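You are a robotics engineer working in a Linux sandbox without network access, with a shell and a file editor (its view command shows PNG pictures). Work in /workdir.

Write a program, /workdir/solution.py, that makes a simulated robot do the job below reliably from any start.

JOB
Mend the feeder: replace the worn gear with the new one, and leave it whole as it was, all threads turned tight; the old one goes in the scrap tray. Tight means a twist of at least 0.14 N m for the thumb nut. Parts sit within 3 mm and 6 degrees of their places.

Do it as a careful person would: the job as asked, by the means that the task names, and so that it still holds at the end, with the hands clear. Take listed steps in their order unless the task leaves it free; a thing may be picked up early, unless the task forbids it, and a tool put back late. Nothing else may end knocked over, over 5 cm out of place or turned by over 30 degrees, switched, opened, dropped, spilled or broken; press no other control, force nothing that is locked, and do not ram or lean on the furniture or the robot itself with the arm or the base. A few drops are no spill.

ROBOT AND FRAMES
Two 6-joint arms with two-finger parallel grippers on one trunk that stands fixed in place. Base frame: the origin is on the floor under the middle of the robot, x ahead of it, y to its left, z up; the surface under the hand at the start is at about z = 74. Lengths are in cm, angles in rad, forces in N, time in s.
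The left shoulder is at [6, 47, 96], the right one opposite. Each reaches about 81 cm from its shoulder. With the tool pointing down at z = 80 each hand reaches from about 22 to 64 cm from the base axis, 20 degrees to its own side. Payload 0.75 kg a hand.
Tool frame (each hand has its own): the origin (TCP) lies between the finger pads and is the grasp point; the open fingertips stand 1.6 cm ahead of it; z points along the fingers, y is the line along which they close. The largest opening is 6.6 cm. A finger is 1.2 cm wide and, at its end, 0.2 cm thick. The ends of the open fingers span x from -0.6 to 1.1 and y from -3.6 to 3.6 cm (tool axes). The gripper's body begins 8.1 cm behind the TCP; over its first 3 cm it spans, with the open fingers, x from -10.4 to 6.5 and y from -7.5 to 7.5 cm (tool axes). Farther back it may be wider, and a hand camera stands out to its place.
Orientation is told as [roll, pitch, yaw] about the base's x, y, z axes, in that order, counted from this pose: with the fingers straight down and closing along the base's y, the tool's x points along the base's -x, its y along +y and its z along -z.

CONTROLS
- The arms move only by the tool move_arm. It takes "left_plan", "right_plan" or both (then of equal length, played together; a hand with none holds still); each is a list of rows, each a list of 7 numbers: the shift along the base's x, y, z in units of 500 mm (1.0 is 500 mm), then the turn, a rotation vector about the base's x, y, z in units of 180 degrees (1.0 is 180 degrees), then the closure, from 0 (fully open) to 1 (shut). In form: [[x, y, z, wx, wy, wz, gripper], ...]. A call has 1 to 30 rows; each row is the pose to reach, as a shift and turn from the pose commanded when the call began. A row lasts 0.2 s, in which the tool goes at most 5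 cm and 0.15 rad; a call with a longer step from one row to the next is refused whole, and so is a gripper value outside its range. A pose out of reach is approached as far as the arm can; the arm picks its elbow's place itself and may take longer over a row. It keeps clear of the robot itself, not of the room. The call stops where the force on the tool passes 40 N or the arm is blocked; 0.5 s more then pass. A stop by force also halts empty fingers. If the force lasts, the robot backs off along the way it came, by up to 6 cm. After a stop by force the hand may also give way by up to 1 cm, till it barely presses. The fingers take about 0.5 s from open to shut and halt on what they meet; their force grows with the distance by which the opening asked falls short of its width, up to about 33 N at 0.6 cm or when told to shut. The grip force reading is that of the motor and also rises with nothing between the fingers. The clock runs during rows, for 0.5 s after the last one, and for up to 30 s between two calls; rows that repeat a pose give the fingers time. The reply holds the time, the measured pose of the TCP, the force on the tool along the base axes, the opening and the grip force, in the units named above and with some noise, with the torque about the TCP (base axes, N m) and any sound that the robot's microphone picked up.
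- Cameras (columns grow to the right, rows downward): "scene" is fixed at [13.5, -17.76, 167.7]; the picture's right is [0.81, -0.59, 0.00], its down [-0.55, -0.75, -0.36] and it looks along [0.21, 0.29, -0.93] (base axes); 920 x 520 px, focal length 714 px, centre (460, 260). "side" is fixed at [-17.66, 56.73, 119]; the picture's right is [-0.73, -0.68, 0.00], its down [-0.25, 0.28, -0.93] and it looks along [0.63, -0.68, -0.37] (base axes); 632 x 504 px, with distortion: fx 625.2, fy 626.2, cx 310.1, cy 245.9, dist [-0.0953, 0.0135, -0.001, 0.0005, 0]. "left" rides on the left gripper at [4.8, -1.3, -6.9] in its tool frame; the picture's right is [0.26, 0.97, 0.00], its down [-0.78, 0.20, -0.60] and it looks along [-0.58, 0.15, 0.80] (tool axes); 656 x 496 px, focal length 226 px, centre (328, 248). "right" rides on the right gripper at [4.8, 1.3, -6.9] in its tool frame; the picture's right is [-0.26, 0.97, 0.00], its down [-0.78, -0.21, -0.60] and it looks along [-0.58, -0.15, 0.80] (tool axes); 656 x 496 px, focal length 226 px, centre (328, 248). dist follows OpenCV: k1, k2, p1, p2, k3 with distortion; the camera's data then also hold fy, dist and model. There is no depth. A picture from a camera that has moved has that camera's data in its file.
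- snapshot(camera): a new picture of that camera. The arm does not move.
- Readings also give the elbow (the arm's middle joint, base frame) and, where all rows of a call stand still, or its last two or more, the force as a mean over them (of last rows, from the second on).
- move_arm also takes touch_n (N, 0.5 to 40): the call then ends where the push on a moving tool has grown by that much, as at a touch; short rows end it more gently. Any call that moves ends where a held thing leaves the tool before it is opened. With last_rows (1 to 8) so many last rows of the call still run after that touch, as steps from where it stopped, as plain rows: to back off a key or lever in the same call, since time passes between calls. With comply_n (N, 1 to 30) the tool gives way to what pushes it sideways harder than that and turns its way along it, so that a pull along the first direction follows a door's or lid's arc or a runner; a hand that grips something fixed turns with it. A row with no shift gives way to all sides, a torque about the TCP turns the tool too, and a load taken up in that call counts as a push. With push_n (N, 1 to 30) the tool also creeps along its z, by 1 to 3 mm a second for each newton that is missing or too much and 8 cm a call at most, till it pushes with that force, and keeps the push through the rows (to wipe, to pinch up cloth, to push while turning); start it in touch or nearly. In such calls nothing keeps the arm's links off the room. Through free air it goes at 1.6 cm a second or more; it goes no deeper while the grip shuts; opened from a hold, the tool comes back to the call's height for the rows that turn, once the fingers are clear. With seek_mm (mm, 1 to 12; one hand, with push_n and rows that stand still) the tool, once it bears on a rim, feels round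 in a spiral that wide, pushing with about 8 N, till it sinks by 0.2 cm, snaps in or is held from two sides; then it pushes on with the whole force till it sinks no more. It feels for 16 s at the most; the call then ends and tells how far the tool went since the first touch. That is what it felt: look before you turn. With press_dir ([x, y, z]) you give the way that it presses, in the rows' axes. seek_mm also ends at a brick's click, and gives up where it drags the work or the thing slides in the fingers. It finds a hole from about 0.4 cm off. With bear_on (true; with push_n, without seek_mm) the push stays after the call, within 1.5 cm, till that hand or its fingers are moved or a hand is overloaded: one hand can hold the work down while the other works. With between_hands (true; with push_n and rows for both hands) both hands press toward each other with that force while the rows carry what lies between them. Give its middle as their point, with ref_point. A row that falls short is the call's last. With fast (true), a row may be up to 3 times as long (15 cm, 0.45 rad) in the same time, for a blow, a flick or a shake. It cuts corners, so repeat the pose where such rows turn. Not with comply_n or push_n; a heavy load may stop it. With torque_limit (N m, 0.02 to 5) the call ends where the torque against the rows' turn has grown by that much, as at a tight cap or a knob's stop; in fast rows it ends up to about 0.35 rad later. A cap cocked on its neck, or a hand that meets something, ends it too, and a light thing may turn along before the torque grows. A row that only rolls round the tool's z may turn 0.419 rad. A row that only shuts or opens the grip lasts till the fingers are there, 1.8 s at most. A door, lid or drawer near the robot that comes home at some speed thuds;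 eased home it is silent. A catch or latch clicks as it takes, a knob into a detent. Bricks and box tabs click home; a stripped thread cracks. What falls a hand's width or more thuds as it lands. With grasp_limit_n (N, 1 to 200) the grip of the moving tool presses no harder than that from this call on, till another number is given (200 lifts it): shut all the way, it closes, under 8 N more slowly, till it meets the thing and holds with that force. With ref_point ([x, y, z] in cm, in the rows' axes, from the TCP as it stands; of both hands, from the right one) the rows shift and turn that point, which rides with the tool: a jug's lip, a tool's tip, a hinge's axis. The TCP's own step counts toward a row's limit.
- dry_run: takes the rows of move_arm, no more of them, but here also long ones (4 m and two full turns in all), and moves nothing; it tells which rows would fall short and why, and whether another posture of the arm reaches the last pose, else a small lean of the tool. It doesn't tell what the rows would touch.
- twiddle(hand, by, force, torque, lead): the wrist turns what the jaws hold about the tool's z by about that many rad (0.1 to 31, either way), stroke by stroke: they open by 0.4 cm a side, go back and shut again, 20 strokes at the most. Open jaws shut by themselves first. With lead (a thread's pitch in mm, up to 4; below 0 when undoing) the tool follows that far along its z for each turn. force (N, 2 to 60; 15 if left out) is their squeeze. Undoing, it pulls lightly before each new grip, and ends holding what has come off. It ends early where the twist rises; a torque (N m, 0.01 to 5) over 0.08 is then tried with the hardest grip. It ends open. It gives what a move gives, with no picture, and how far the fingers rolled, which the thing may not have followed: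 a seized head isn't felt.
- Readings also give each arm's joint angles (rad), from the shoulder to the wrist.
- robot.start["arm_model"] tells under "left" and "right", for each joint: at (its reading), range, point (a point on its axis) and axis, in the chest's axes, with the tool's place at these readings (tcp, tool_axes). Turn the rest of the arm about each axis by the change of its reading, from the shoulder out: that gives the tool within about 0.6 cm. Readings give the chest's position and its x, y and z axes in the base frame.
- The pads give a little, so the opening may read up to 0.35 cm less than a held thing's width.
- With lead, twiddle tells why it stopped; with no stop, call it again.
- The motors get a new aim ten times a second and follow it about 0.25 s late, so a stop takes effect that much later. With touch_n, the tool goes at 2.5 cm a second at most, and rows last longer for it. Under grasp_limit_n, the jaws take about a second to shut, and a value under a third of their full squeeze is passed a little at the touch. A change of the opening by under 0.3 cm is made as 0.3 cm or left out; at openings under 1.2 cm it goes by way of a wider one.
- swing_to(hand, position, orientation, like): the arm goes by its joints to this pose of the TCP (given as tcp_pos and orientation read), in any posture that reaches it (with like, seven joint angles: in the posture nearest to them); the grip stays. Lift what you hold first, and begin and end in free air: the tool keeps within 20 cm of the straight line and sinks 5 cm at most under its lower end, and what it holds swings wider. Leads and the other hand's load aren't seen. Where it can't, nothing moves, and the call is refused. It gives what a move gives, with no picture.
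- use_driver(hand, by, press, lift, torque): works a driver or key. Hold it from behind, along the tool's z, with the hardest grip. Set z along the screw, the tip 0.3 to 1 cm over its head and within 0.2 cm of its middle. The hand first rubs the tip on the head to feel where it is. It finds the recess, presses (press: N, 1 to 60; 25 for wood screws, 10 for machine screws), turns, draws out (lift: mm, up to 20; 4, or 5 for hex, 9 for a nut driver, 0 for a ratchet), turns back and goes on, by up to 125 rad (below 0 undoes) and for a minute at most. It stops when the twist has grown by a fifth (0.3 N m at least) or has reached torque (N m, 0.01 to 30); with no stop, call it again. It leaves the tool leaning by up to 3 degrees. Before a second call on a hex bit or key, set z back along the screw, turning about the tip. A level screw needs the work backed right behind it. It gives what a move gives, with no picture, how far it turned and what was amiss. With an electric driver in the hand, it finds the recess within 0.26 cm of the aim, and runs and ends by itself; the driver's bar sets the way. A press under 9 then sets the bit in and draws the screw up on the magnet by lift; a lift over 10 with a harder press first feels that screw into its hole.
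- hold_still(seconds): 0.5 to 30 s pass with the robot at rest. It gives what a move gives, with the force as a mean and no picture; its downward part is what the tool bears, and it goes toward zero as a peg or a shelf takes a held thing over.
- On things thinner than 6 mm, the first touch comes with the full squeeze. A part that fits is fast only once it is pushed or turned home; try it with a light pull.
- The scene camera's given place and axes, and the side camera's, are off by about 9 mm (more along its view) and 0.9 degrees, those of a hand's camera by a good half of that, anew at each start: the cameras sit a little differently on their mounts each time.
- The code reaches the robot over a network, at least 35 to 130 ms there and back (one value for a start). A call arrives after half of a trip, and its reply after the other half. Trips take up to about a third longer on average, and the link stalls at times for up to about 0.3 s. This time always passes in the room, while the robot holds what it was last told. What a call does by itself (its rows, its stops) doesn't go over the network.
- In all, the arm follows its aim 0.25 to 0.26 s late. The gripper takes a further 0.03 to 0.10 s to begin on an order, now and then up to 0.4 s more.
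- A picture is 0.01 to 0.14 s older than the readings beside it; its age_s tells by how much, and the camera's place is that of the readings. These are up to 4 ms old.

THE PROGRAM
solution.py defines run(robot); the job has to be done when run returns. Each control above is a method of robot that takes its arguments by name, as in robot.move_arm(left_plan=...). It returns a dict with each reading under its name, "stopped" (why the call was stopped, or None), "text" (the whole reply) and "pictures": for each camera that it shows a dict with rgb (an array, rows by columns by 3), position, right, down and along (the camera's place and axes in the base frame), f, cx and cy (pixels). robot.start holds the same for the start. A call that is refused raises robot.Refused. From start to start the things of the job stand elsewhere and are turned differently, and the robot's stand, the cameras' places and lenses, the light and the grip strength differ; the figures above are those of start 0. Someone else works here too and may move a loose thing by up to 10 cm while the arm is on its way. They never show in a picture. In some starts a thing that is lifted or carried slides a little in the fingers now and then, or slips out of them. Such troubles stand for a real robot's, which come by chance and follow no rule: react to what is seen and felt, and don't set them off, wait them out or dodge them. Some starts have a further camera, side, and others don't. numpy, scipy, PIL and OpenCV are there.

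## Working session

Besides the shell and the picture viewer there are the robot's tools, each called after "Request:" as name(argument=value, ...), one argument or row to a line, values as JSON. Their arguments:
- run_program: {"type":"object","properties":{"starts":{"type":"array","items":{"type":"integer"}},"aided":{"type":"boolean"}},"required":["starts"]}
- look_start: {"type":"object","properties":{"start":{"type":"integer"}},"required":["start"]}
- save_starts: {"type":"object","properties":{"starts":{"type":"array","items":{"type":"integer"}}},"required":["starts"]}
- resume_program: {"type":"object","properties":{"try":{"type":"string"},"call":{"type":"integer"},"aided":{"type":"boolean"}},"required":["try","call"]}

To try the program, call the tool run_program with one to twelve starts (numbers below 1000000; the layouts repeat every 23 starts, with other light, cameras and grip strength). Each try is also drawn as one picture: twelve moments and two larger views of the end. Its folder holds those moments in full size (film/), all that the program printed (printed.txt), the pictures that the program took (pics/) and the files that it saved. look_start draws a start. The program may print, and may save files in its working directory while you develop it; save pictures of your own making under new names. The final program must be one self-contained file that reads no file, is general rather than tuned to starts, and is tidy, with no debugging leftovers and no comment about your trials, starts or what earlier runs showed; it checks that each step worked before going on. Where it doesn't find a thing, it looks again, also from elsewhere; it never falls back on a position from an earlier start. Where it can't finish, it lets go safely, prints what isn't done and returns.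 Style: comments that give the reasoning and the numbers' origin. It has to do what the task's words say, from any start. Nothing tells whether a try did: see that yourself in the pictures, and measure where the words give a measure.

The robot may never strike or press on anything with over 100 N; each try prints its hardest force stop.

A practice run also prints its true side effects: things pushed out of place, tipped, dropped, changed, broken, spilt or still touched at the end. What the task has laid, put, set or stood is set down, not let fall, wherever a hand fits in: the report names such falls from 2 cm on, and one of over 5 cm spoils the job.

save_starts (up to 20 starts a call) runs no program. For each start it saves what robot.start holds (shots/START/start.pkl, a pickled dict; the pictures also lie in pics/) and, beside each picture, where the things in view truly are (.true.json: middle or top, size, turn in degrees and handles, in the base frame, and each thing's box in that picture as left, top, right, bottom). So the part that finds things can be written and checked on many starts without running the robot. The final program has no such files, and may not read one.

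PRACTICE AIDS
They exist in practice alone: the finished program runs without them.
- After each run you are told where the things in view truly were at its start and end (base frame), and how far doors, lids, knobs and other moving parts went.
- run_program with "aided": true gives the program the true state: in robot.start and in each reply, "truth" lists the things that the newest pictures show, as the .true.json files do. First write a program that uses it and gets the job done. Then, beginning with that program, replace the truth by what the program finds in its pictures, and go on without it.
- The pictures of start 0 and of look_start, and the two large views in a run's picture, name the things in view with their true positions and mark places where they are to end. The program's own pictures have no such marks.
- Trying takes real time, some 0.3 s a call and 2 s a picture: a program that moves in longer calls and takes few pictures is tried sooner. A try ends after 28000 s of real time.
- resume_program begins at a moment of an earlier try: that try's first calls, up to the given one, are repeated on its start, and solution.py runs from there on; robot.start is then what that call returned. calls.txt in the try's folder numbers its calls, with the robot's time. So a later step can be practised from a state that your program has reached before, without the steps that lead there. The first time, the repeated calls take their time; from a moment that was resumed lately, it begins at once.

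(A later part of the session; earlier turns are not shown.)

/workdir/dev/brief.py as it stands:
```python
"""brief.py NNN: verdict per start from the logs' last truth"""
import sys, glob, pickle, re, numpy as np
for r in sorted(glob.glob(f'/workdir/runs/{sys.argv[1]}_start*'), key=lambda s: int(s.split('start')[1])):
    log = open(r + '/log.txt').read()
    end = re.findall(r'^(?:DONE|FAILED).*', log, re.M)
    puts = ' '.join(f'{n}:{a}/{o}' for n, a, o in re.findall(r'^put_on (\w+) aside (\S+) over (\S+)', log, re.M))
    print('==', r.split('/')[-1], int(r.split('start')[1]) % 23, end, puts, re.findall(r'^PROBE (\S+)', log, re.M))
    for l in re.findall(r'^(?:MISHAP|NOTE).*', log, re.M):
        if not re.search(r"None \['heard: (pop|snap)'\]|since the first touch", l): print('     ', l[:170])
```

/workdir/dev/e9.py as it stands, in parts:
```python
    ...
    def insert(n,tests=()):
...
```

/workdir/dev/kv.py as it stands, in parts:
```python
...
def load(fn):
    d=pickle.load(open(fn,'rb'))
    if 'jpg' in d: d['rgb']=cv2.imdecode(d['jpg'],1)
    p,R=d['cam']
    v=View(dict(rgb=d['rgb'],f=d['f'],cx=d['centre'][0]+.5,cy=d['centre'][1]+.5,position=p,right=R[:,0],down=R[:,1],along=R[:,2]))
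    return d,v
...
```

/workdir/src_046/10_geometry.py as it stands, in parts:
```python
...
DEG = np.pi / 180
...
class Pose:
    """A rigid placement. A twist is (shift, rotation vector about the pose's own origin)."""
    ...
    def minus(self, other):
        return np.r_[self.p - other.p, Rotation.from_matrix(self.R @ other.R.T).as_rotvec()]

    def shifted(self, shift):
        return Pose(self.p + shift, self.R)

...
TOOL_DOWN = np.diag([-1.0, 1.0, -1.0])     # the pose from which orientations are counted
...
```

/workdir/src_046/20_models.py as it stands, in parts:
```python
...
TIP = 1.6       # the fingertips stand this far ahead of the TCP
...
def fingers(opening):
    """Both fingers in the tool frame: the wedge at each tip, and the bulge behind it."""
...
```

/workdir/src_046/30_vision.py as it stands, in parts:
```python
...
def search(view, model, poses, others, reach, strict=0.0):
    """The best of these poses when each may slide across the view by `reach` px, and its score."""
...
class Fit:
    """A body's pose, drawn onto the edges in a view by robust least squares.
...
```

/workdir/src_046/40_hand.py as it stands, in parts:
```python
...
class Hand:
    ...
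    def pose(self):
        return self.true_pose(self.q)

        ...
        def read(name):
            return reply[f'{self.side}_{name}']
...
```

View /workdir/v/a2056.png

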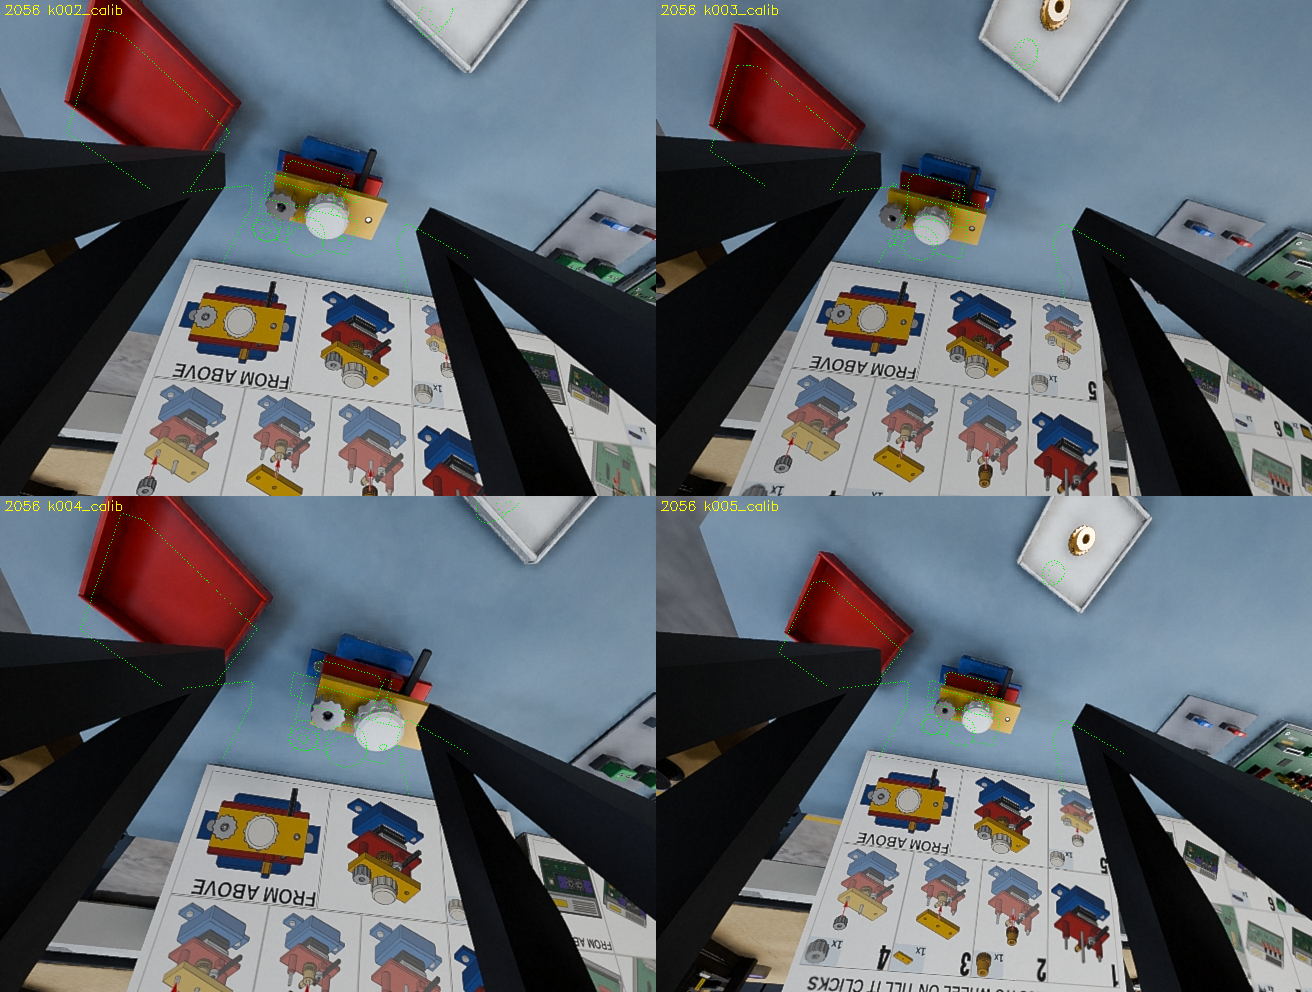

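```bash
cd /workdir; cat > dev/m1.py <<'EOF'
import sys; sys.path.insert(0,'/workdir/dev')
from kv import *
import time
for fn in sorted(glob.glob('/workdir/runs/047_start2056/k*_calib.pkl')):
    d,view=load(fn)
    model,tool,camera=fingers(d['width']),Pose(*d['tool']),view.pose
    t=time.time()
    for dd in np.arange(-2.8,2.9,0.4):
        s,sc=search(view,model,[tool.shifted(camera.R[:,2]*dd)],(),60)
        start=Pose(s@[0,0,TIP]-tool.R[:,2]*TIP,tool.R)
        fit=Fit(view,model,start,tool,[0.5]*3+[0.4*DEG]*3,reaches=(6,4,3,2,1.5))
        print(fn[-14:],round(dd,1),round(sc,2),round(fit.share,2),fit.count,camera.R.T@fit.pose.minus(tool)[:3],fit.pose.minus(tool)[3:]/DEG)
    print(time.time()-t)
EOF
python3 dev/m1.py | head -34
grep -h -m1 '^fingers' runs/0[34]*/log.txt | awk '{print $3,$5,$6,$7,$8}' | tr -d '[]' | awk '{print $1, sqrt($2*$2+$3*$3+$4*$4)}' | sort -k2 -n | tail -15; ls shots | wc -l
```

```text
k002_calib.pkl -2.8 0.69 1.0 132 [-0.02 -0.32 -2.27] [-0.06  0.28 -0.23]
k002_calib.pkl -2.4 0.79 1.0 132 [-0.02 -0.32 -2.27] [-0.06  0.28 -0.23]
k002_calib.pkl -2.0 0.58 1.0 132 [-0.02 -0.32 -2.27] [-0.06  0.28 -0.23]
k002_calib.pkl -1.6 0.54 0.93 119 [-0.02 -0.33 -2.24] [-0.25  0.23 -0.23]
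k002_calib.pkl -1.2 0.46 1.0 132 [-0.02 -0.32 -2.27] [-0.06  0.28 -0.23]
k002_calib.pkl -0.8 0.4 0.15 13 [-0.76 -1.25 -0.68] [ 0.01 -0.01 -0.11]
k002_calib.pkl -0.4 0.38 0.12 10 [-0.74 -1.31 -0.71] [-0.01 -0.01 -0.07]
k002_calib.pkl -0.0 0.39 0.49 39 [ 0.87 -0.91  0.31] [ 0.16  0.02 -0.23]
k002_calib.pkl 0.4 0.4 0.49 39 [ 0.87 -0.91  0.31] [ 0.16  0.02 -0.23]
k002_calib.pkl 0.8 0.38 0.39 29 [ 1.05 -1.01  0.81] [ 0.05 -0.01 -0.03]
k002_calib.pkl 1.2 0.37 0.41 31 [ 1.1  -1.03  0.99] [-0.06 -0.03  0.25]
k002_calib.pkl 1.6 0.36 0.44 32 [ 1.2  -1.07  1.29] [-0.13  0.    0.52]
k002_calib.pkl 2.0 0.39 0.45 29 [ 1.45 -1.24  1.99] [-0.1  -0.06  0.3 ]
k002_calib.pkl 2.4 0.37 0.44 31 [ 1.61 -0.72  1.9 ] [ 0.37  0.04 -0.77]
k002_calib.pkl 2.8 0.37 0.43 26 [ 1.7  -1.35  2.64] [-0.12 -0.01  0.27]
0.4785604476928711
k003_calib.pkl -2.8 0.68 0.99 131 [-0.02 -0.32 -2.27] [-0.07  0.32 -0.23]
k003_calib.pkl -2.4 0.79 0.99 131 [-0.02 -0.32 -2.27] [-0.07  0.32 -0.23]
k003_calib.pkl -2.0 0.55 0.99 131 [-0.02 -0.32 -2.27] [-0.07  0.32 -0.23]
k003_calib.pkl -1.6 0.51 0.58 64 [-0.26 -0.64 -1.59] [-0.27  0.02  0.29]
k003_calib.pkl -1.2 0.42 0.59 65 [ 0.27 -0.5  -1.44] [ 0.15  0.11 -0.11]
k003_calib.pkl -0.8 0.42 0.46 43 [ 0.56 -0.73 -0.69] [ 0.63 -0.04 -1.06]
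k003_calib.pkl -0.4 0.41 0.49 46 [ 0.59 -0.68 -0.44] [-0.2   0.11  0.66]
k003_calib.pkl -0.0 0.41 0.49 40 [ 0.86 -0.88  0.29] [-0.03  0.01  0.18]
k003_calib.pkl 0.4 0.42 0.49 40 [ 0.85 -0.88  0.28] [-0.03  0.    0.17]
k003_calib.pkl 0.8 0.41 0.46 38 [ 0.87 -0.89  0.31] [ 0.05  0.01 -0.04]
k003_calib.pkl 1.2 0.43 0.47 35 [ 1.11 -1.05  1.  ] [ 0.07 -0.02 -0.05]
k003_calib.pkl 1.6 0.42 0.4 29 [ 1.11 -1.07  0.94] [ 0.18  0.09 -0.55]
k003_calib.pkl 2.0 0.42 0.33 21 [ 1.49 -1.3   2.04] [ 0.07  0.05 -0.35]
k003_calib.pkl 2.4 0.42 0.32 20 [ 1.49 -1.31  2.05] [ 0.06  0.06 -0.32]
k003_calib.pkl 2.8 0.4 0.36 21 [ 1.65 -1.39  2.52] [-0.06  0.01 -0.09]
0.47742271423339844
k004_calib.pkl -2.8 0.68 1.0 132 [-0.02 -0.32 -2.27] [ 0.    0.31 -0.19]
k004_calib.pkl -2.4 0.79 1.0 132 [-0.02 -0.32 -2.27] [ 0.    0.31 -0.19]
0.95 88.0025
0.87 92.0014
0.87 94.0014
0.90 94.0014
0.96 96.0007
0.89 98.0005
0.81 98.0043
0.91 100.001
0.86 100.002
0.72 101.001
0.89 103
0.91 104
0.86 108.001
0.85 111.001
0.80 114
23
```

```bash
cd /workdir; python3 dev/brief.py 047; grep -n -E 'MOVE|MISHAP|PROBE' runs/047_start2052/log.txt
```

```text
== 047_start2049 2 ['DONE #639'] new:0.02/0.07 cover:0.07/0.63 cover:0.07/0.09 nut:0.06/-0.02 wheel:0.01/0.01 ['0.25']
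== 047_start2052 5 ['DONE #1016'] new:0.05/0.01 cover:0.06/-0.06 nut:0.09/0.37 nut:0.04/-0.07 wheel:0.27/0.96 wheel:0.07/0.29 wheel:0.07/0.10 ['0.22']
      MISHAP the cover is not where it was #323
      NOTE 489 left stopped in row 1 (left hand): the arm was blocked (hand on something outside); the commanded pose is now the measured one ['stopped in row 1 (left hand): th
      NOTE 494 left stopped in row 1 (left hand): the arm was blocked (hand on something outside); the commanded pose is now the measured one ['stopped in row 1 (left hand): th
      MISHAP the fingers have no proper hold of the thumb nut #499
      NOTE 583 left stopped in row 3 (left hand): the held thing left the tool; the commanded pose is now the measured one ['stopped in row 3 (left hand): the held thing left t
      MISHAP the left wrist was stopped #583
      MISHAP the fingers have no proper hold of the thumb nut #671
      NOTE 705 left stopped in row 1 (left hand): the held thing left the tool; the commanded pose is now the measured one ['stopped in row 1 (left hand): the held thing left t
      MISHAP the left wrist was stopped #705
      NOTE 738 left stopped in row 1 (left hand): the held thing left the tool; the commanded pose is now the measured one ['stopped in row 1 (left hand): the held thing left t
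      MISHAP the left wrist was stopped #738
      NOTE 772 left stopped in row 1 (left hand): the held thing left the tool; the commanded pose is now the measured one ['stopped in row 1 (left hand): the held thing left t
      MISHAP the left wrist was stopped #772
      MISHAP the fingers have no proper hold of the thumb nut #821
      NOTE 852 left stopped in row 1 (left hand): the held thing left the tool; the commanded pose is now the measured one ['stopped in row 1 (left hand): the held thing left t
      MISHAP the left wrist was stopped #852
      NOTE 882 left stopped in row 1 (left hand): the held thing left the tool; the commanded pose is now the measured one ['stopped in row 1 (left hand): the held thing left t
      MISHAP the left wrist was stopped #882
== 047_start2055 8 ['DONE #684'] new:0.06/0.10 cover:0.04/0.07 nut:0.05/-0.01 wheel:0.02/0.05 ['0.21']
== 047_start2056 9 ['FAILED the left camera does not show the feeder']  []
13:MOVE take off wheel #10
62:MOVE take off nut #48
152:MOVE take off cover #157
201:MOVE scrap worn #198
270:MOVE put on new #253
361:MOVE put on cover #319
371:MISHAP the cover is not where it was #323
372:MOVE get clear of cover #323
377:MOVE find cover #329
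380:MOVE find cover #332
385:MOVE find wheel #333
390:MOVE find nut #334
395:MOVE put on cover #335
466:MOVE put on nut #384
550:MOVE fasten nut #430
611:MISHAP the fingers have no proper hold of the thumb nut #499
612:MOVE get clear of nut #499
621:MOVE fasten nut #510
680:MISHAP the left wrist was stopped #583
681:MOVE get clear of nut #583
688:MOVE fasten nut #591
762:MISHAP the fingers have no proper hold of the thumb nut #671
763:MOVE get clear of nut #671
772:MOVE fasten nut #681
794:MISHAP the left wrist was stopped #705
795:MOVE get clear of nut #705
802:MOVE fasten nut #713
825:MISHAP the left wrist was stopped #738
826:MOVE get clear of nut #738
832:MOVE fasten nut #745
857:MISHAP the left wrist was stopped #772
858:MOVE get clear of nut #772
864:MOVE fasten nut #779
904:MISHAP the fingers have no proper hold of the thumb nut #821
905:MOVE get clear of nut #821
913:MOVE fasten nut #830
933:MISHAP the left wrist was stopped #852
934:MOVE get clear of nut #852
940:MOVE fasten nut #859
961:MISHAP the left wrist was stopped #882
962:MOVE get clear of nut #882
968:MOVE fasten nut #889
1008:PROBE 0.22
1015:MOVE put on wheel #940
```

```bash
cd /workdir; cat > dev/m2.py <<'EOF'
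import sys; sys.path.insert(0,'/workdir/dev')
from kv import *
import re
seen={}
for fn in sorted(glob.glob('/workdir/runs/0[2-4]*/log.txt')):
    st=fn.split('start')[1].split('/')[0]
    for side in ('left','right'):
        m=re.search(r'^fingers %s (\S+) (\d+) \[(.*)\]'%side,open(fn).read(),re.M)
        if m: seen[st,side]=(float(m[1]),np.array(m[3].split(),float))
rows=[]
for (st,side),(sh,v) in seen.items():
    sg=1 if side=='left' else -1
    axes=np.array([[0.2562,0.9666,0],[-0.7755,0.2055,-0.597],[-0.577,0.153,0.8023]]); axes[[0,1,2],[0,1,1]]*=sg
    c=axes@TOOL_DOWN@v[:3]
    if sh>0.7: rows.append(c)
    else: print(st,side,sh,c)
rows=np.array(rows); print(len(rows),rows.mean(0),rows.std(0),rows.min(0),rows.max(0)); print(np.sort(rows[:,2]))
EOF
python3 dev/m2.py; sed -n 466,700p runs/047_start2052/log.txt | cut -c1-200
```

```text
2056 left 0.15 [-0.77 -1.25 -0.68]
58 [-0.01 -0.07 -0.07] [0.3  0.26 0.57] [-0.74 -0.65 -1.06] [0.6  0.71 1.23]
[-1.06 -1.   -0.99 -0.95 -0.94 -0.89 -0.85 -0.81 -0.79 -0.77 -0.7  -0.61 -0.59 -0.57 -0.53 -0.51 -0.39 -0.34 -0.25 -0.24 -0.24 -0.21 -0.2  -0.18 -0.17 -0.15 -0.11 -0.09 -0.08 -0.08 -0.06 -0.06 -0.03
 -0.01 -0.01  0.    0.11  0.17  0.17  0.18  0.2   0.33  0.34  0.37  0.39  0.39  0.42  0.43  0.45  0.51  0.54  0.54  0.71  0.89  0.92  1.01  1.11  1.23]
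MOVE put on nut #384
stance nut yaw -90.03 lean 0.00 to axis 0.00 room 2.40 cost 0.00
fixed left 6 0.36 74 [-0.56 -0.04 -0.11] [ 0.13 -0.62 -0.74]
PIC k037_nut_pick_up
   way nut 0 0.90 0 0.93 40 0.52 0 0 [37.38 24.24 74.58] 0.04
   way nut 46 78.84 0 0.81 42 0.43 0 0 [37.28 23.67 74.84] 46.68
   way nut 46 -123.79 0 0.55 94 0.32 0 0 [37.68 24.74 74.86] 48.31
   way nut 46 -137.71 0 0.54 48 0.19 0 0 [37.92 24.78 74.91] 39.56
   way nut 46 126.29 0 0.63 41 0.30 0 0 [37.65 23.97 74.91] 39.89
   way nut 90 -104.28 0 0.63 105 0.23 0 0 [37.46 24.62 75.06] 89.62
   way nut 90 -142.67 0 0.52 45 0.25 0 0 [37.72 24.76 75.13] 80.22
   way nut 90 165.75 0 0.52 35 0.21 0 0 [37.03 23.91 75.12] 86.01
   way nut 90 -167.38 0 0.32 42 0.10 0 0 [37.05 24.35 75.12] 83.12
   way nut 180 0.90 0 0.53 68 0.24 0 0 [37.36 24.16 74.85] 179.91
spot nut 1.44 tilt 0.00 [-5.29 18.55  0.02] moved [-2.02 -0.39  0.02]
      TRUE nut [-3.3  18.7   0.01] est-true [-1.99 -0.15  0.01] yaw 107.00 tilt 0 est tilt 0.00
   step #390 p [-5.14 18.13  3.89] off [ 0.16 -0.16] lean [-0.5  0.3] B 2.6 F [2 0] tw -0.04 w 3.22 q2 1.94 lead [ 2 -9  0  3  1  1]
   step #391 p [-5.42 18.22  3.4 ] off [-0.12 -0.07] lean [-0.1  0.3] B 2.8 F [-2  2] tw -0.03 w 3.22 q2 1.94 lead [ 3 -7 -4 -5  1  4]
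   step #392 p [-5.41 18.25  2.85] off [-0.11 -0.05] lean [-0.2  0.2] B 3.4 F [-1  0] tw 0.06 w 3.22 q2 1.95 lead [ 2 -8 -4 -7  0  4]
   step #393 p [-5.41 18.28  2.4 ] off [-0.11 -0.02] lean [-0.  0.] B 3.1 F [-1  0] tw 0.09 w 3.22 q2 1.94 lead [ 2 -8 -2 -8 -8  7]
fixed left 6 0.41 88 [-0.53 -0.2  -0.12] [ 0.15 -1.   -0.45]
PIC k038_nut_pick_up
   way nut 0 0.90 0 0.85 52 0.40 0 0 [37.29 23.98 74.54] 0.03
   way nut 46 -178.54 0 0.48 55 0.11 0 0 [37.51 24.04 74.84] 49.66
   way nut 46 135.25 0 0.43 53 0.15 0 0 [37.02 23.56 74.87] 47.75
   way nut 46 -61.84 0 0.40 78 0.13 0 0 [37.13 23.95 74.83] 46.17
   way nut 46 68.42 0 0.70 53 0.29 0 0 [37.02 23.63 74.9 ] 43.65
   way nut 90 0.55 0 0.57 50 0.17 0 0 [37.04 24.03 75.06] 95.34
   way nut 90 124.02 0 0.51 105 0.12 0 0 [37.47 23.78 75.04] 89.50
   way nut 90 -98.35 0 0.59 124 0.22 0 0 [37.28 24.39 75.04] 90.75
   way nut 90 74.32 0 0.57 97 0.27 0 0 [37.16 23.66 75.01] 92.95
   way nut 180 0.90 0 0.53 85 0.18 0 0 [37.33 23.81 74.9 ] 179.90
spot nut 1.24 tilt 0.00 [-5.39 18.29 -0.02] moved [-0.09 -0.25 -0.05]
      TRUE nut [-3.3  18.7   0.01] est-true [-2.09 -0.41 -0.03] yaw 107.00 tilt 0 est tilt 0.00
   step #395 p [-5.3  18.21  2.1 ] off [0.09 0.16] lean [-0.4  0.3] B 1.9 F [0 2] tw -0.00 w 3.22 q2 1.95 lead [ 3 -7 -4 -4 -2  7]
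   step #396 p [-5.36 18.19  1.83] off [0.02 0.15] lean [-0.2  0.3] B 2.1 F [0 1] tw -0.12 w 3.22 q2 1.94 lead [ 3 -6 -3 -1 -7  8]
   step #397 p [-5.21 18.1   1.56] off [0.18 0.06] lean [-0.5  0.4] B 1.2 F [0 1] tw -0.08 w 3.22 q2 1.94 lead [ 3 -7 -1  6 -4 -6]
   step #398 p [-5.3  18.1   1.22] off [0.09 0.05] lean [-0.3  0.5] B 2.9 F [0 1] tw -0.00 w 3.22 q2 1.94 lead [ 3 -8 -1  8 -3 -9]
   step #399 p [-5.37 18.05  1.  ] off [0.02 0.01] lean [-0.2  0.6] B 2.8 F [0 0] tw 0.03 w 3.22 q2 1.94 lead [  3  -5  -2   7  -4 -10]
   step #400 p [-5.37 18.02  0.74] off [ 0.02 -0.02] lean [-0.2  0.7] B 3.0 F [ 1 -1] tw 0.05 w 3.22 q2 1.95 lead [  2  -4  -3   8  -2 -12]
   step #401 p [-5.46 18.01  0.45] off [-0.07 -0.03] lean [-0.2  0.8] B 2.7 F [2 0] tw 0.06 w 3.22 q2 1.95 lead [ 2 -3 -6  3  1 -9]
shut #402 p [-5.48 18.01  0.42] off [-0.09 -0.03] lean [-0.1  0.8] B 3.9 F [2 0] tw 0.00 w 2.03 q2 1.95 lead [ 2 -4 -5  2  0 -3]
   step #403 p [-5.39 18.22  0.58] off [ 0.09 -0.07] lean [-0.3  0.2] B -4.1 F [ 4 -3] tw -0.02 w 2.03 q2 1.95 lead [  3 -28  -6  -1   2  -1]
   step #404 p [-5.44 18.27  0.89] off [ 0.04 -0.02] lean [-0.2  0.2] B -5.2 F [ 4 -2] tw -0.05 w 2.03 q2 1.95 lead [  3 -29  -7  -2   1  -1]
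fixed left 6 0.95 263 [ 0.3  -0.07 -0.08] [ 0.12  0.26 -0.14]
held nut 0.87 48 [-0.06  0.12  0.13  1.82  1.47 10.41] | 0.91 51 [-0.    0.12  0.06  1.98  1.1  12.14]
      TRUE nut [-0.1  -3.1  10.91] est-true [-0.04  0.12  0.14] yaw 106.00 tilt 1 est tilt 2.18
PIC k039_nut_put_on
   step #407 p [ 0.12 -3.2  10.97] off [0.13 0.1 ] lean [ 1.1 -0.5] B 2.6 F [-2  3] tw -0.04 w 2.03 q2 0.84 lead [  5  -9 -13   0  -1   4]
   step #408 p [ 0.05 -3.3  10.54] off [0.05 0.  ] lean [ 1.1 -0.3] B 0.4 F [ 2 -3] tw -0.06 w 2.03 q2 0.85 lead [  4 -10 -15   2   4   6]
   step #409 p [ 0.06 -3.36 10.5 ] off [ 0.06 -0.06] lean [ 1.  -0.2] B 1.9 F [0 0] tw -0.09 w 2.03 q2 0.85 lead [ 4 -9 -8  2 -2  7]
   step #410 p [-0.01 -3.3  10.05] off [-0.01 -0.  ] lean [ 1.1 -0.2] B 0.9 F [ 2 -3] tw -0.05 w 2.03 q2 0.86 lead [  4  -8 -16   2   5   7]
   step #411 p [-0.   -3.34  9.95] off [ 0.   -0.04] lean [ 1.  -0.1] B 2.1 F [ 2 -2] tw -0.08 w 2.03 q2 0.87 lead [  4  -7 -14   1   4  10]
fixed left 6 0.97 286 [ 0.15  0.04 -0.03] [ 0.17  0.55 -0.07]
held nut 0.98 54 [-0.07  0.02  0.12 -0.35  0.45 -2.49] | 0.98 54 [-0.07  0.02  0.12 -0.36  0.46 -2.45]
      TRUE nut [ 0.   -3.5   9.71] est-true [-0.01  0.05  0.11] yaw 118.00 tilt 1 est tilt 0.76
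PIC k040_nut_put_on
   step #413 p [-0.05 -3.44  9.65] off [-0.05 -0.14] lean [ 0.7 -0.5] B 2.5 F [1 0] tw 0.10 w 2.03 q2 0.86 lead [ 3 -9 -7 -2 -1 -7]
   step #414 p [-0.03 -3.33  9.27] off [-0.03 -0.03] lean [ 0.5 -0.7] B 2.1 F [ 1 -2] tw 0.05 w 2.03 q2 0.88 lead [  3  -6 -16   0   7 -10]
   step #415 p [-0.07 -3.32  9.01] off [-0.07 -0.02] lean [ 0.5 -0.9] B 2.7 F [-1  2] tw 0.09 w 2.03 q2 0.88 lead [  2  -7 -14  -1   4  -8]
   step #416 p [-0.04 -3.36  8.91] off [-0.04 -0.06] lean [ 0.4 -0.7] B 3.3 F [0 1] tw 0.06 w 2.03 q2 0.88 lead [  3  -4 -14  -3   4  -6]
   step #417 p [-0.03 -3.36  8.9 ] off [-0.03 -0.06] lean [ 0.2 -0.9] B 9.1 F [ 2 -2] tw 0.10 w 2.03 q2 0.88 lead [  1  -2 -10   0  -2  -7]
fixed left 15 0.97 287 [ 0.01 -0.04 -0.02] [0.16 0.43 0.09]
held nut 0.96 53 [-0.02  0.01  0.03 -0.17 -0.21  0.65] | 0.96 53 [-0.02  0.01  0.03 -0.16 -0.21  0.65]
      TRUE nut [ 0.1  -3.4   8.81] est-true [-0.11  0.01  0.06] yaw 116.00 tilt 1 est tilt 0.77
PIC k041_nut_off_pin
put_on nut aside 0.09 over 0.37
NOTE 419 left None ['the left tool went since the first touch: [-0.06, 0.07, -0.44]']
felt #419 p [-0.05 -3.37  8.42] off  lean [-1.1  0.3] B 9.9 F [0 1] tw -0.06 w 2.03 q2 0.95 lead [  0  23 -74   1  63  10]
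fixed left 16 0.96 284 [ 0.01 -0.04  0.04] [0.15 0.25 0.16]
held nut 0.93 51 [ 0.03  0.02 -0.11 -0.13  0.1  -3.29] | 0.98 54 [ 0.    0.03 -0.06 -0.2   0.71 -0.9 ]
      TRUE nut [ 0.   -3.3   8.51] est-true [-0.02 -0.04 -0.08] yaw 114.00 tilt 0 est tilt 1.32
PIC k042_nut_off_pin
put_on nut aside 0.04 over -0.07
open #423 p [-0.19 -3.55  9.1 ] off  lean [-2.5  2.3] B -0.4 F [0 0] tw 0.02 w 3.24 q2 0.95 lead [  0 -22 -11  -1  -1  -2]
   step #424 p [-0.22 -3.52  9.32] off [-0.02  0.03] lean [-2.4  2.3] B -3.9 F [ 2 -3] tw -0.00 w 3.24 q2 0.94 lead [  1 -36 -11  -2   0  -1]
   step #425 p [-0.27 -3.46  9.6 ] off [-0.08  0.09] lean [-2.1  2.1] B -3.4 F [1 0] tw -0.03 w 3.24 q2 0.93 lead [  1 -39 -11  -3  -4   0]
   step #426 p [-0.08 -3.58 10.09] off [ 0.11 -0.02] lean [-2.7  2.4] B -4.3 F [ 8 -8] tw -0.03 w 3.24 q2 0.93 lead [  1 -38 -12   1   4   0]
   step #427 p [-0.19 -3.49 10.18] off [0.   0.07] lean [-2.5  2.2] B -2.0 F [ 0 -3] tw -0.08 w 3.24 q2 0.93 lead [  1 -38 -17   2   5   0]
   step #428 p [-0.18 -3.49 10.26] off [0.01 0.07] lean [-2.4  2.2] B -3.5 F [0 0] tw -0.02 w 3.24 q2 0.92 lead [  1 -40 -13   3   1   0]
fixed left 6 0.98 289 [0.06 0.01 0.01] [0.16 0.38 0.04]
PIC k043_nut_put_on
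sits nut 1.55 47 [-0.02 -0.01 -0.01]
      TRUE nut [ 0.   -3.3   8.51] est-true [-0.03 -0.02 -0.02] yaw 114.00 tilt 0 est tilt 0.48
MOVE fasten nut #430
fixed left 6 0.95 279 [-0.05 -0.01  0.01] [0.27 0.2  0.13]
PIC k044_nut_reach_for
   step #435 p [ 0.1  -3.53 12.39] off [ 0.1  -0.23] lean [-0.8  0.4] B 2.3 F [ 1 -1] tw 0.09 w 3.24 q2 0.76 lead [-4 -9 -8  0  2 -4]
   step #436 p [-0.02 -3.44 11.97] off [-0.02 -0.14] lean [-0.5  0. ] B 2.0 F [-1  0] tw 0.06 w 3.24 q2 0.77 lead [ -5 -10  -4   0  -2  -4]
   step #437 p [-0.06 -3.27 11.21] off [-0.06  0.03] lean [-0.3 -0.1] B 1.4 F [ 2 -4] tw 0.11 w 3.24 q2 0.79 lead [ -4  -9 -14  -4   4   0]
   step #438 p [-0.03 -3.28 10.78] off [-0.03  0.02] lean [-0.1 -0.2] B 2.6 F [-4  4] tw 0.07 w 3.24 q2 0.79 lead [ -3 -12  -6  -6  -4   2]
   step #439 p [ 0.08 -3.21 10.61] off [0.08 0.09] lean [-0.5 -0.4] B 2.5 F [-4  5] tw -0.07 w 3.24 q2 0.79 lead [ -3 -11  -7   1  -3   0]
fixed left 6 0.98 250 [-0.08  0.05 -0.08] [0.02 0.24 0.17]
PIC k045_nut_reach_for
   step #443 p [ 0.15 -3.24 10.21] off [0.16 0.06] lean [-0.6 -0.3] B 1.1 F [0 2] tw -0.07 w 3.24 q2 0.80 lead [ -3 -11  -9   4   1   3]
   step #444 p [ 0.04 -3.36 10.01] off [ 0.04 -0.06] lean [-0.3 -0.1] B 2.1 F [-4  5] tw -0.07 w 3.24 q2 0.80 lead [ -3 -12  -5   1  -1   2]
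   step #445 p [ 0.08 -3.42  9.91] off [ 0.08 -0.12] lean [-0.4  0.1] B 1.9 F [ 0 -1] tw -0.05 w 3.24 q2 0.81 lead [ -3 -10  -2   0   0   4]
   step #446 p [ 0.01 -3.29  9.41] off [0.01 0.01] lean [-0.1 -0.3] B 3.1 F [-3  2] tw -0.04 w 3.24 q2 0.81 lead [ -2 -15   1   0  -4   0]
   step #447 p [ 0.05 -3.35  9.17] off [ 0.05 -0.05] lean [-0.2 -0.1] B 2.5 F [ 2 -1] tw -0.05 w 3.24 q2 0.81 lead [ -2 -12   0  -1  -1  -2]
   step #448 p [-0.1  -3.19  8.66] off [-0.1   0.11] lean [ 0.2 -0.6] B 1.5 F [-6  6] tw 0.01 w 3.24 q2 0.82 lead [ -3 -17  -1   1  -4  -5]
   step #449 p [-0.07 -3.24  8.66] off [-0.06  0.06] lean [ 0.3 -0.4] B -3.3 F [  7 -11] tw 0.07 w 3.24 q2 0.82 lead [ -2 -36  -3  -2  -1  -6]
   step #450 p [-0.18 -3.1   8.68] off [-0.17  0.2 ] lean [ 0.5 -0.8] B -3.8 F [-1  0] tw 0.05 w 3.24 q2 0.82 lead [ -2 -37  -8  -1  -4  -7]
   step #451 p [-0.01 -3.18  9.12] off [-0.    0.12] lean [ 0.1 -0.6] B -2.3 F [-1  2] tw 0.10 w 3.24 q2 0.81 lead [ -2 -33  -8   2  -6  -2]
shut #452 p [-0.12 -3.28  9.16] off [-0.12  0.02] lean [ 0.3 -0.6] B -0.3 F [-3  3] tw 0.03 w 2.05 q2 0.80 lead [ -3 -33  -6  -1  -8  -2]
   step #453 p [-0.11 -3.31  9.13] off [ 0.01 -0.03] lean [ 0.2 -0.5] B 1.7 F [-7  8] tw 0.10 w 2.05 q2 0.80 lead [ -3 -13  -5  -2  -9   1]
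   step #454 p [-0.1  -3.32  9.13] off [ 0.02 -0.04] lean [ 0.2 -0.5] B 5.1 F [-5  6] tw 0.06 w 2.05 q2 0.80 lead [ -3 -12  -3  -2 -10   1]
  screw #455 38.79 tw 0.14 over 0.00 w 2.05 B 8.8 z 9.09
  screw #456 37.79 tw 0.14 over 0.00 w 2.05 B 9.3 z 9.09
  screw #457 36.79 tw 0.09 over -0.05 w 2.05 B 8.1 z 9.06
  screw #458 35.79 tw 0.09 over -0.03 w 2.05 B 6.0 z 9.02
  screw #459 34.79 tw 0.08 over -0.02 w 2.05 B 3.8 z 9.01
  screw #460 34.09 tw 0.12 over 0.01 w 2.05 B 3.5 z 8.99
   step #465 p [ 0.11 -3.28  9.07] off [0.11 0.02] lean [-0.2 -0.3] B 1.2 F [-4  4] tw 0.00 w 3.26 q2 0.81 lead [  0 -12  -9   3   1   1]
   step #466 p [ 0.12 -3.31  9.02] off [ 0.12 -0.01] lean [-0.2 -0.3] B 2.8 F [-2  4] tw -0.00 w 3.26 q2 0.81 lead [  0 -12  -6   6   0   0]
   step #467 p [ 0.01 -3.43  9.03] off [ 0.01 -0.13] lean [ 0. -0.] B 1.1 F [-2  2] tw 0.00 w 3.26 q2 0.81 lead [  0 -12  -5   2   2  -1]
   step #468 p [-0.07 -3.35  8.75] off [-0.07 -0.05] lean [ 0.2 -0.1] B 0.9 F [ 3 -4] tw 0.03 w 3.26 q2 0.82 lead [  0 -12 -14  -2  10  -2]
shut #469 p [-0.11 -3.33  8.74] off [-0.11 -0.03] lean [ 0.2 -0.2] B 1.1 F [-2  2] tw 0.01 w 2.03 q2 0.82 lead [  0 -12 -14  -2   9  -3]
   step #470 p [-0.11 -3.33  8.74] off [ 0. -0.] lean [ 0.2 -0.2] B 2.2 F [-8 10] tw 0.01 w 2.03 q2 0.82 lead [  0 -11 -12  -2   6  -3]
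   step #471 p [-0.11 -3.34  8.74] off [ 0.   -0.01] lean [ 0.2 -0.2] B 3.4 F [-6  8] tw -0.02 w 2.03 q2 0.82 lead [  0 -11 -10  -2   3  -3]
   step #472 p [-0.11 -3.34  8.73] off [ 0.   -0.01] lean [ 0.2 -0.2] B 3.9 F [-6  7] tw -0.05 w 2.03 q2 0.82 lead [  0 -10  -8  -2   1  -3]
   step #473 p [-0.11 -3.34  8.73] off [ 0.   -0.01] lean [ 0.2 -0.2] B 5.6 F [-6  8] tw 0.02 w 2.03 q2 0.82 lead [ 0 -9 -7 -2 -1 -3]
  screw #474 33.09 tw 0.10 over 0.00 w 2.02 B 6.6 z 8.71
  screw #475 32.09 tw 0.07 over -0.02 w 2.02 B 9.1 z 8.69
  screw #476 31.09 tw 0.13 over 0.03 w 2.05 B 7.6 z 8.64
  screw #477 30.09 tw 0.08 over -0.02 w 2.05 B 8.0 z 8.62
  screw #478 29.09 tw 0.38 over 0.29 w 2.03 B 6.7 z 8.64
  screw #479 28.99 tw 0.14 over 0.03 w 2.05 B 5.8 z 8.64
  screw #480 28.89 tw 0.06 over -0.04 w 2.05 B 5.0 z 8.63
  screw #481 28.79 tw 0.09 over -0.00 w 2.05 B 6.1 z 8.62
  screw #482 28.38 tw 0.09 over -0.00 w 2.05 B 4.8 z 8.61
   step #487 p [ 2.45 -1.05  8.92] off [2.46 2.25] lean [-1.  -0.8] B 5.3 F [14  1] tw -0.19 w 3.10 q2 0.82 lead [ 84 -12 -10  26   4  11]
   step #488 p [ 2.38 -1.03  8.96] off [2.38 2.27] lean [-1.2 -1.1] B 4.6 F [ 4 19] tw -0.10 w 3.02 q2 0.82 lead [113 -12  -6  40   0   8]
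NOTE 489 left stopped in row 1 (left hand): the arm was blocked (hand on something outside); the commanded pose is now the measured one ['stopped in row 1 (left hand): the arm was blocked (hand on som
   step #489 p [ 2.43 -0.88  9.05] off [2.43 2.42] lean [-0.9 -1.5] B 1.4 F [-6  7] tw 0.03 w 3.24 q2 0.81 lead [0 0 0 0 0 0]
   step #490 p [ 2.46 -0.94  9.05] off [2.46 2.36] lean [-1.  -1.3] B 1.9 F [ 8 -1] tw -0.02 w 3.19 q2 0.81 lead [34 -1  4 11 -1  0]
   step #491 p [ 2.43 -1.05  9.07] off [2.43 2.25] lean [-1.2 -1.1] B 1.3 F [15 -4] tw -0.08 w 3.13 q2 0.82 lead [64  0  1 22  5  3]
   step #492 p [ 2.4  -1.1   9.11] off [2.4 2.2] lean [-1.4 -1.1] B 1.6 F [18 -2] tw -0.12 w 3.08 q2 0.82 lead [93 -1  6 36  4  4]
   step #493 p [ 2.39 -1.17  9.14] off [2.39 2.13] lean [-1.6 -0.8] B 2.4 F [20  1] tw -0.08 w 3.02 q2 0.83 lead [121   3   5  47   8   8]
NOTE 494 left stopped in row 1 (left hand): the arm was blocked (hand on something outside); the commanded pose is now the measured one ['stopped in row 1 (left hand): the arm was blocked (hand on som
   step #494 p [ 2.44 -0.99  9.18] off [2.44 2.31] lean [-1.4 -1. ] B 1.7 F [-6  8] tw 0.06 w 3.24 q2 0.83 lead [0 0 0 0 0 0]
   step #495 p [ 2.49 -1.14  9.24] off [2.49 2.16] lean [-1.7 -0.7] B 4.6 F [11 -6] tw -0.06 w 3.19 q2 0.83 lead [32  3  4 12  2  1]
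   step #496 p [ 2.45 -1.2   9.26] off [2.46 2.1 ] lean [-1.8 -0.5] B 4.5 F [14 -1] tw -0.08 w 3.13 q2 0.83 lead [61  6  8 23  2  3]
   step #497 p [ 2.4  -1.27  9.27] off [2.41 2.03] lean [-1.9 -0.6] B 5.6 F [14  2] tw -0.06 w 3.08 q2 0.83 lead [88  7 16 37 -2  3]
   step #498 p [ 2.36 -1.31  9.3 ] off [2.36 1.99] lean [-1.9 -0.5] B 7.3 F [15  8] tw -0.15 w 3.02 q2 0.84 lead [115  10  20  50  -3   3]
shut #499 p [ 1.18 -2.37  9.2 ] off [1.18 0.93] lean [-1.7 -0.4] B 7.5 F [15  4] tw -0.14 w 0.00 q2 0.84 lead [89 10 16 46 -1  2]
MISHAP the fingers have no proper hold of the thumb nut #499
MOVE get clear of nut #499
   step #501 p [ 2.34 -1.24  9.35] off [-0.    0.08] lean [-2.1 -0.8] B -8.6 F [18  2] tw -0.05 w 2.99 q2 0.84 lead [114 -36  11  56   7   0]
   step #502 p [ 2.25 -1.29  9.52] off [-0.1   0.02] lean [-1.8 -0.7] B -10.2 F [23 -2] tw 0.08 w 2.99 q2 0.83 lead [114 -40  10  53   8  -3]
   step #503 p [ 2.08 -1.37  9.98] off [-0.27 -0.05] lean [-1.6 -0.5] B -10.2 F [14  5] tw 0.03 w 3.01 q2 0.83 lead [113 -36   2  46  10  -3]
   step #504 p [ 1.71 -2.   10.93] off [-0.64 -0.69] lean [-0.6  1.4] B -3.9 F [ 5 -5] tw 0.02 w 3.20 q2 0.82 lead [ -3 -25   3   7   7  -1]
fixed left 7 0.97 290 [0.02 0.   0.08] [-0.13 -0.39  0.27]
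PIC k046_nut_recover
sits nut 1.52 46 [-0.03  0.    0.32]
      TRUE nut [ 0.   -3.3   8.31] est-true [-0.04  0.    0.01] yaw -112.00 tilt 0 est tilt 0.32
MOVE fasten nut #510
fixed left 6 0.98 306 [-0.05 -0.02  0.  ] [ 0.28 -0.12  0.03]
PIC k047_nut_reach_for
   step #515 p [ 0.21 -3.29 11.4 ] off [0.21 0.01] lean [-0.1  0. ] B 2.0 F [ 2 -1] tw -0.05 w 3.20 q2 0.76 lead [  2 -10  -5   6  -1   2]
   step #516 p [ 0.   -3.32 10.76] off [ 0.   -0.02] lean [0.4 0.2] B 1.9 F [ 3 -2] tw 0.02 w 3.20 q2 0.78 lead [  2  -7 -15   2   8   2]
   step #517 p [ 0.03 -3.4  10.66] off [ 0.03 -0.1 ] lean [0.2 0.3] B 2.6 F [ 0 -1] tw -0.02 w 3.20 q2 0.78 lead [ 1 -7 -8  2  4  2]
   step #518 p [-0.1  -3.22 10.19] off [-0.09  0.08] lean [ 0.7 -0.2] B 2.6 F [-6  8] tw -0.04 w 3.20 q2 0.79 lead [  2 -12  -9   1   0   3]
fixed left 6 0.96 280 [-0.04 -0.   -0.03] [-0.33 -0.04  0.09]
PIC k048_nut_reach_for
   step #522 p [-0.01 -3.24  9.88] off [-0.01  0.06] lean [ 0.7 -0.5] B 2.4 F [-4  5] tw -0.08 w 3.20 q2 0.78 lead [  2 -15  -1   3  -9   3]
   step #523 p [-0.03 -3.24  9.4 ] off [-0.03  0.06] lean [ 0.9 -0.6] B 1.8 F [-4  4] tw -0.04 w 3.20 q2 0.78 lead [  2 -20   6   3 -15   4]
   step #524 p [ 0.12 -3.44  9.09] off [ 0.12 -0.14] lean [ 0.5 -0.2] B 2.7 F [ 1 -1] tw -0.03 w 3.20 q2 0.79 lead [  1 -15   9   4  -8   3]
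   step #525 p [ 0.   -3.32  8.58] off [ 0.   -0.02] lean [ 0.7 -0.3] B 5.9 F [ 6 -7] tw -0.03 w 3.20 q2 0.80 lead [  1 -14   0   3   1   3]
   step #526 p [-0.1  -3.18  8.59] off [-0.1   0.12] lean [ 0.9 -0.7] B -1.8 F [  9 -11] tw -0.08 w 3.20 q2 0.80 lead [  1 -34  -4   3  -1   1]
   step #527 p [-0.14 -3.17  8.82] off [-0.14  0.13] lean [ 0.9 -0.7] B -2.6 F [-2  2] tw -0.00 w 3.20 q2 0.80 lead [  1 -34  -3   3  -9   2]
   step #528 p [-0.02 -3.34  8.57] off [-0.02 -0.04] lean [ 0.6 -0.2] B 3.1 F [ 4 -5] tw -0.04 w 3.20 q2 0.81 lead [  1 -15  -7   1   3   2]
   step #529 p [-0.08 -3.22  8.69] off [-0.08  0.08] lean [ 0.9 -0.5] B -1.6 F [ 3 -2] tw -0.04 w 3.20 q2 0.80 lead [  2 -35  -6   0  -3   2]
shut #530 p [-0.1  -3.24  8.7 ] off [-0.1   0.06] lean [ 1.  -0.4] B -0.5 F [ 0 -1] tw 0.01 w 2.05 q2 0.80 lead [  2 -35  -5  -2  -4   2]
   step #531 p [-0.09 -3.27  8.68] off [ 0.02 -0.03] lean [ 0.8 -0.4] B 6.3 F [ 6 -6] tw 0.04 w 2.05 q2 0.81 lead [  2 -12  -5  -1  -3   2]
  screw #532 27.38 tw 0.10 over 0.00 w 2.05 B 5.3 z 8.67
  screw #533 26.38 tw 0.07 over -0.03 w 2.05 B 8.5 z 8.65
  screw #534 25.38 tw 0.10 over 0.00 w 2.05 B 8.1 z 8.61
  screw #535 24.38 tw 0.09 over -0.00 w 2.05 B 4.9 z 8.58
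  screw #536 23.38 tw 0.13 over 0.04 w 2.05 B 3.3 z 8.58
  screw #537 22.67 tw 0.06 over -0.04 w 2.05 B 2.6 z 8.58
   step #542 p [ 0.13 -2.98  8.96] off [0.13 0.32] lean [ 0.6 -0.8] B -1.9 F [-3  5] tw -0.06 w 3.26 q2 0.80 lead [  5 -29 -16   8  -3   1]
   step #543 p [ 0.16 -3.36  9.08] off [ 0.16 -0.06] lean [0.7 0.2] B 0.7 F [ 4 -2] tw -0.03 w 3.26 q2 0.80 lead [  7 -12 -14   0   4   3]
   step #544 p [ 0.14 -3.4   9.07] off [ 0.14 -0.1 ] lean [0.6 0.2] B 1.9 F [-1  2] tw 0.02 w 3.26 q2 0.79 lead [  7 -11  -9   2   2   1]
   step #545 p [ 0.03 -3.32  8.68] off [ 0.03 -0.02] lean [ 0.7 -0. ] B 1.4 F [ 2 -4] tw 0.06 w 3.26 q2 0.81 lead [  6 -10 -17   4  10  -1]
shut #546 p [-0.09 -3.35  8.67] off [-0.09 -0.05] lean [ 0.9 -0.2] B 1.5 F [-5  7] tw -0.01 w 2.03 q2 0.80 lead [  4 -13 -12   4   3  -1]
   step #547 p [-0.08 -3.36  8.66] off [ 0.01 -0.01] lean [ 0.9 -0.2] B 3.0 F [-1  3] tw 0.03 w 2.03 q2 0.80 lead [  4 -13  -9   4   0  -1]
   step #548 p [-0.08 -3.36  8.66] off [ 0.01 -0.01] lean [ 0.9 -0.1] B 3.4 F [-1  3] tw -0.01 w 2.03 q2 0.80 lead [  4 -11  -9   3  -1  -1]
   step #549 p [-0.08 -3.36  8.66] off [ 0.01 -0.01] lean [ 0.9 -0.1] B 3.3 F [-1  2] tw -0.00 w 2.03 q2 0.80 lead [  4 -10  -8   3  -3  -1]
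   step #550 p [-0.08 -3.36  8.65] off [ 0.01 -0.01] lean [ 0.9 -0.2] B 5.1 F [-8 11] tw 0.04 w 2.03 q2 0.80 lead [  4 -10  -4   4  -6  -1]
  screw #551 21.67 tw 0.12 over 0.02 w 2.02 B 6.9 z 8.62
  screw #552 20.67 tw 0.12 over 0.03 w 2.02 B 8.7 z 8.61
  screw #553 19.67 tw 0.13 over 0.04 w 2.03 B 11.1 z 8.60
  screw #554 18.67 tw 0.08 over -0.01 w 2.03 B 6.9 z 8.57
  screw #555 17.67 tw 0.16 over 0.06 w 2.03 B 6.1 z 8.59
  screw #556 16.96 tw 0.08 over -0.01 w 2.05 B 4.0 z 8.57
   step #561 p [ 0.05 -3.29  8.64] off [0.05 0.01] lean [0.7 0. ] B 1.9 F [-8 11] tw -0.09 w 3.26 q2 0.81 lead [  0 -14 -10   2   0   2]
shut #562 p [-0.04 -3.41  8.64] off [-0.04 -0.11] lean [0.8 0.1] B 2.5 F [-5  6] tw 0.05 w 2.03 q2 0.81 lead [ -2 -16  -8   1  -1   1]
   step #563 p [-0.04 -3.41  8.64] off [0. 0.] lean [0.8 0.1] B 4.4 F [-3  3] tw 0.03 w 2.03 q2 0.81 lead [ -2 -12  -6   1  -3   1]
   step #564 p [-0.02 -3.42  8.63] off [ 0.02 -0.01] lean [0.8 0.1] B 7.4 F [ 6 -7] tw 0.01 w 2.03 q2 0.81 lead [ -2 -11  -6   1  -4   2]
  screw #565 15.96 tw 0.08 over -0.01 w 2.03 B 4.6 z 8.64
  screw #566 14.96 tw 0.14 over 0.05 w 2.03 B 10.7 z 8.63
  screw #567 13.96 tw 0.14 over 0.04 w 2.03 B 11.0 z 8.56
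  screw #568 12.96 tw 0.10 over 0.00 w 2.03 B 8.3 z 8.59
  screw #569 11.96 tw 0.10 over 0.00 w 2.03 B 4.7 z 8.61
  screw #570 11.24 tw 0.10 over 0.01 w 2.02 B 2.9 z 8.57
   step #575 p [ 0.27 -3.29  8.68] off [0.27 0.01] lean [0.4 0.1] B 2.1 F [-3  5] tw -0.01 w 3.22 q2 0.80 lead [  3 -13  -4   6   0   1]
   step #576 p [ 0.12 -3.41  8.67] off [ 0.12 -0.11] lean [0.8 0.4] B 1.3 F [0 0] tw 0.01 w 3.22 q2 0.80 lead [  3 -16   1   1  -1   2]
   step #577 p [ 0.07 -3.37  8.54] off [ 0.07 -0.07] lean [0.9 0.3] B 1.5 F [-1  1] tw -0.06 w 3.22 q2 0.81 lead [  3 -14  -2   1   5   0]
shut #578 p [ 0.17 -3.71  8.57] off [ 0.17 -0.41] lean [0.5 0.9] B 0.7 F [-2  2] tw -0.04 w 1.87 q2 0.80 lead [  1 -16   3   0  14  -3]
   step #579 p [ 0.18 -3.72  8.57] off [ 0.01 -0.01] lean [0.5 0.9] B 1.5 F [  6 -10] tw 0.04 w 1.87 q2 0.80 lead [  1 -13   6   0  11  -3]
   step #580 p [ 0.18 -3.73  8.57] off [ 0.01 -0.02] lean [0.5 0.9] B 2.2 F [  7 -10] tw -0.02 w 1.87 q2 0.80 lead [  1 -12   8   0   9  -3]
   step #581 p [ 0.19 -3.73  8.56] off [ 0.02 -0.02] lean [0.5 0.9] B 4.6 F [ 8 -9] tw -0.02 w 1.87 q2 0.80 lead [  1 -12  10  -1   7  -3]
   step #582 p [ 0.19 -3.73  8.56] off [ 0.02 -0.02] lean [0.4 0.9] B 5.3 F [  8 -10] tw -0.03 w 1.87 q2 0.80 lead [  1 -11  11   0   6  -3]
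NOTE 583 left stopped in row 3 (left hand): the held thing left the tool; the commanded pose is now the measured one ['stopped in row 3 (left hand): the held thing left the tool; the commanded pose is
MISHAP the left wrist was stopped #583
MOVE get clear of nut #583
   step #585 p [-1.06 -4.74  9.28] off [-0.07  0.13] lean [0.9 1.4] B -4.2 F [ 1 -1] tw -0.08 w 3.20 q2 0.80 lead [  0 -27  -3   0   3   0]
   step #586 p [-0.88 -4.85 10.18] off [0.1  0.02] lean [0.5 1.8] B -3.7 F [ 3 -5] tw -0.08 w 3.20 q2 0.78 lead [  0 -28   5   2  -3  -1]
fixed left 9 0.96 262 [ 0.03 -0.04  0.02] [ 0.07 -0.38 -0.53]
PIC k049_nut_recover
sits nut 1.59 45 [0.01 0.02 0.11]
      TRUE nut [ 0.   -3.3   8.11] est-true [ 0.01  0.02 -0.  ] yaw -112.00 tilt 0 est tilt 0.14
MOVE fasten nut #591
fixed left 6 0.95 244 [-0.04  0.01 -0.  ] [ 0.02 -0.03 -0.07]
PIC k050_nut_reach_for
   step #596 p [ 0.01 -3.51 11.21] off [ 0.01 -0.21] lean [-0.2 -0.2] B 2.3 F [-1 -1] tw 0.04 w 3.20 q2 0.77 lead [-6 -9 -3  1 -3 -4]
   step #597 p [-0.13 -3.39 10.36] off [-0.13 -0.09] lean [ 0.1 -0.5] B 1.3 F [ 2 -4] tw 0.07 w 3.20 q2 0.79 lead [ -6 -10 -13  -2   6  -1]
   step #598 p [-0.   -3.3  10.27] off [ 0. -0.] lean [-0.1 -0.5] B 2.1 F [-2  2] tw -0.01 w 3.20 q2 0.79 lead [ -5  -9 -14  -3   7   1]
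fixed left 6 0.97 280 [-0.01  0.05 -0.02] [ 0.16 -0.04 -0.12]
PIC k051_nut_reach_for
   step #602 p [ 0.09 -3.31  9.99] off [ 0.09 -0.01] lean [-0.1 -0.7] B 3.1 F [-3  3] tw -0.05 w 3.20 q2 0.79 lead [ -5 -15   0   2  -8   3]
   step #603 p [ 0.1  -3.34  9.61] off [ 0.1  -0.04] lean [-0.2 -0.5] B 2.7 F [ 1 -3] tw -0.01 w 3.20 q2 0.80 lead [ -5 -12  -6   2   2   5]
   step #604 p [ 0.02 -3.28  9.21] off [0.02 0.02] lean [-0.1 -0.6] B 1.2 F [ 1 -2] tw 0.04 w 3.20 q2 0.81 lead [ -5  -9 -14   4   9   4]
   step #605 p [ 0.07 -3.32  9.16] off [ 0.07 -0.02] lean [-0.2 -0.5] B 2.3 F [ 1 -1] tw -0.08 w 3.20 q2 0.81 lead [ -5  -7 -10   4   5   5]
   step #606 p [ 0.03 -3.28  8.76] off [0.03 0.02] lean [-0.2 -0.5] B 2.0 F [ 2 -2] tw -0.07 w 3.20 q2 0.82 lead [ -5  -6 -16   5  10   4]
```

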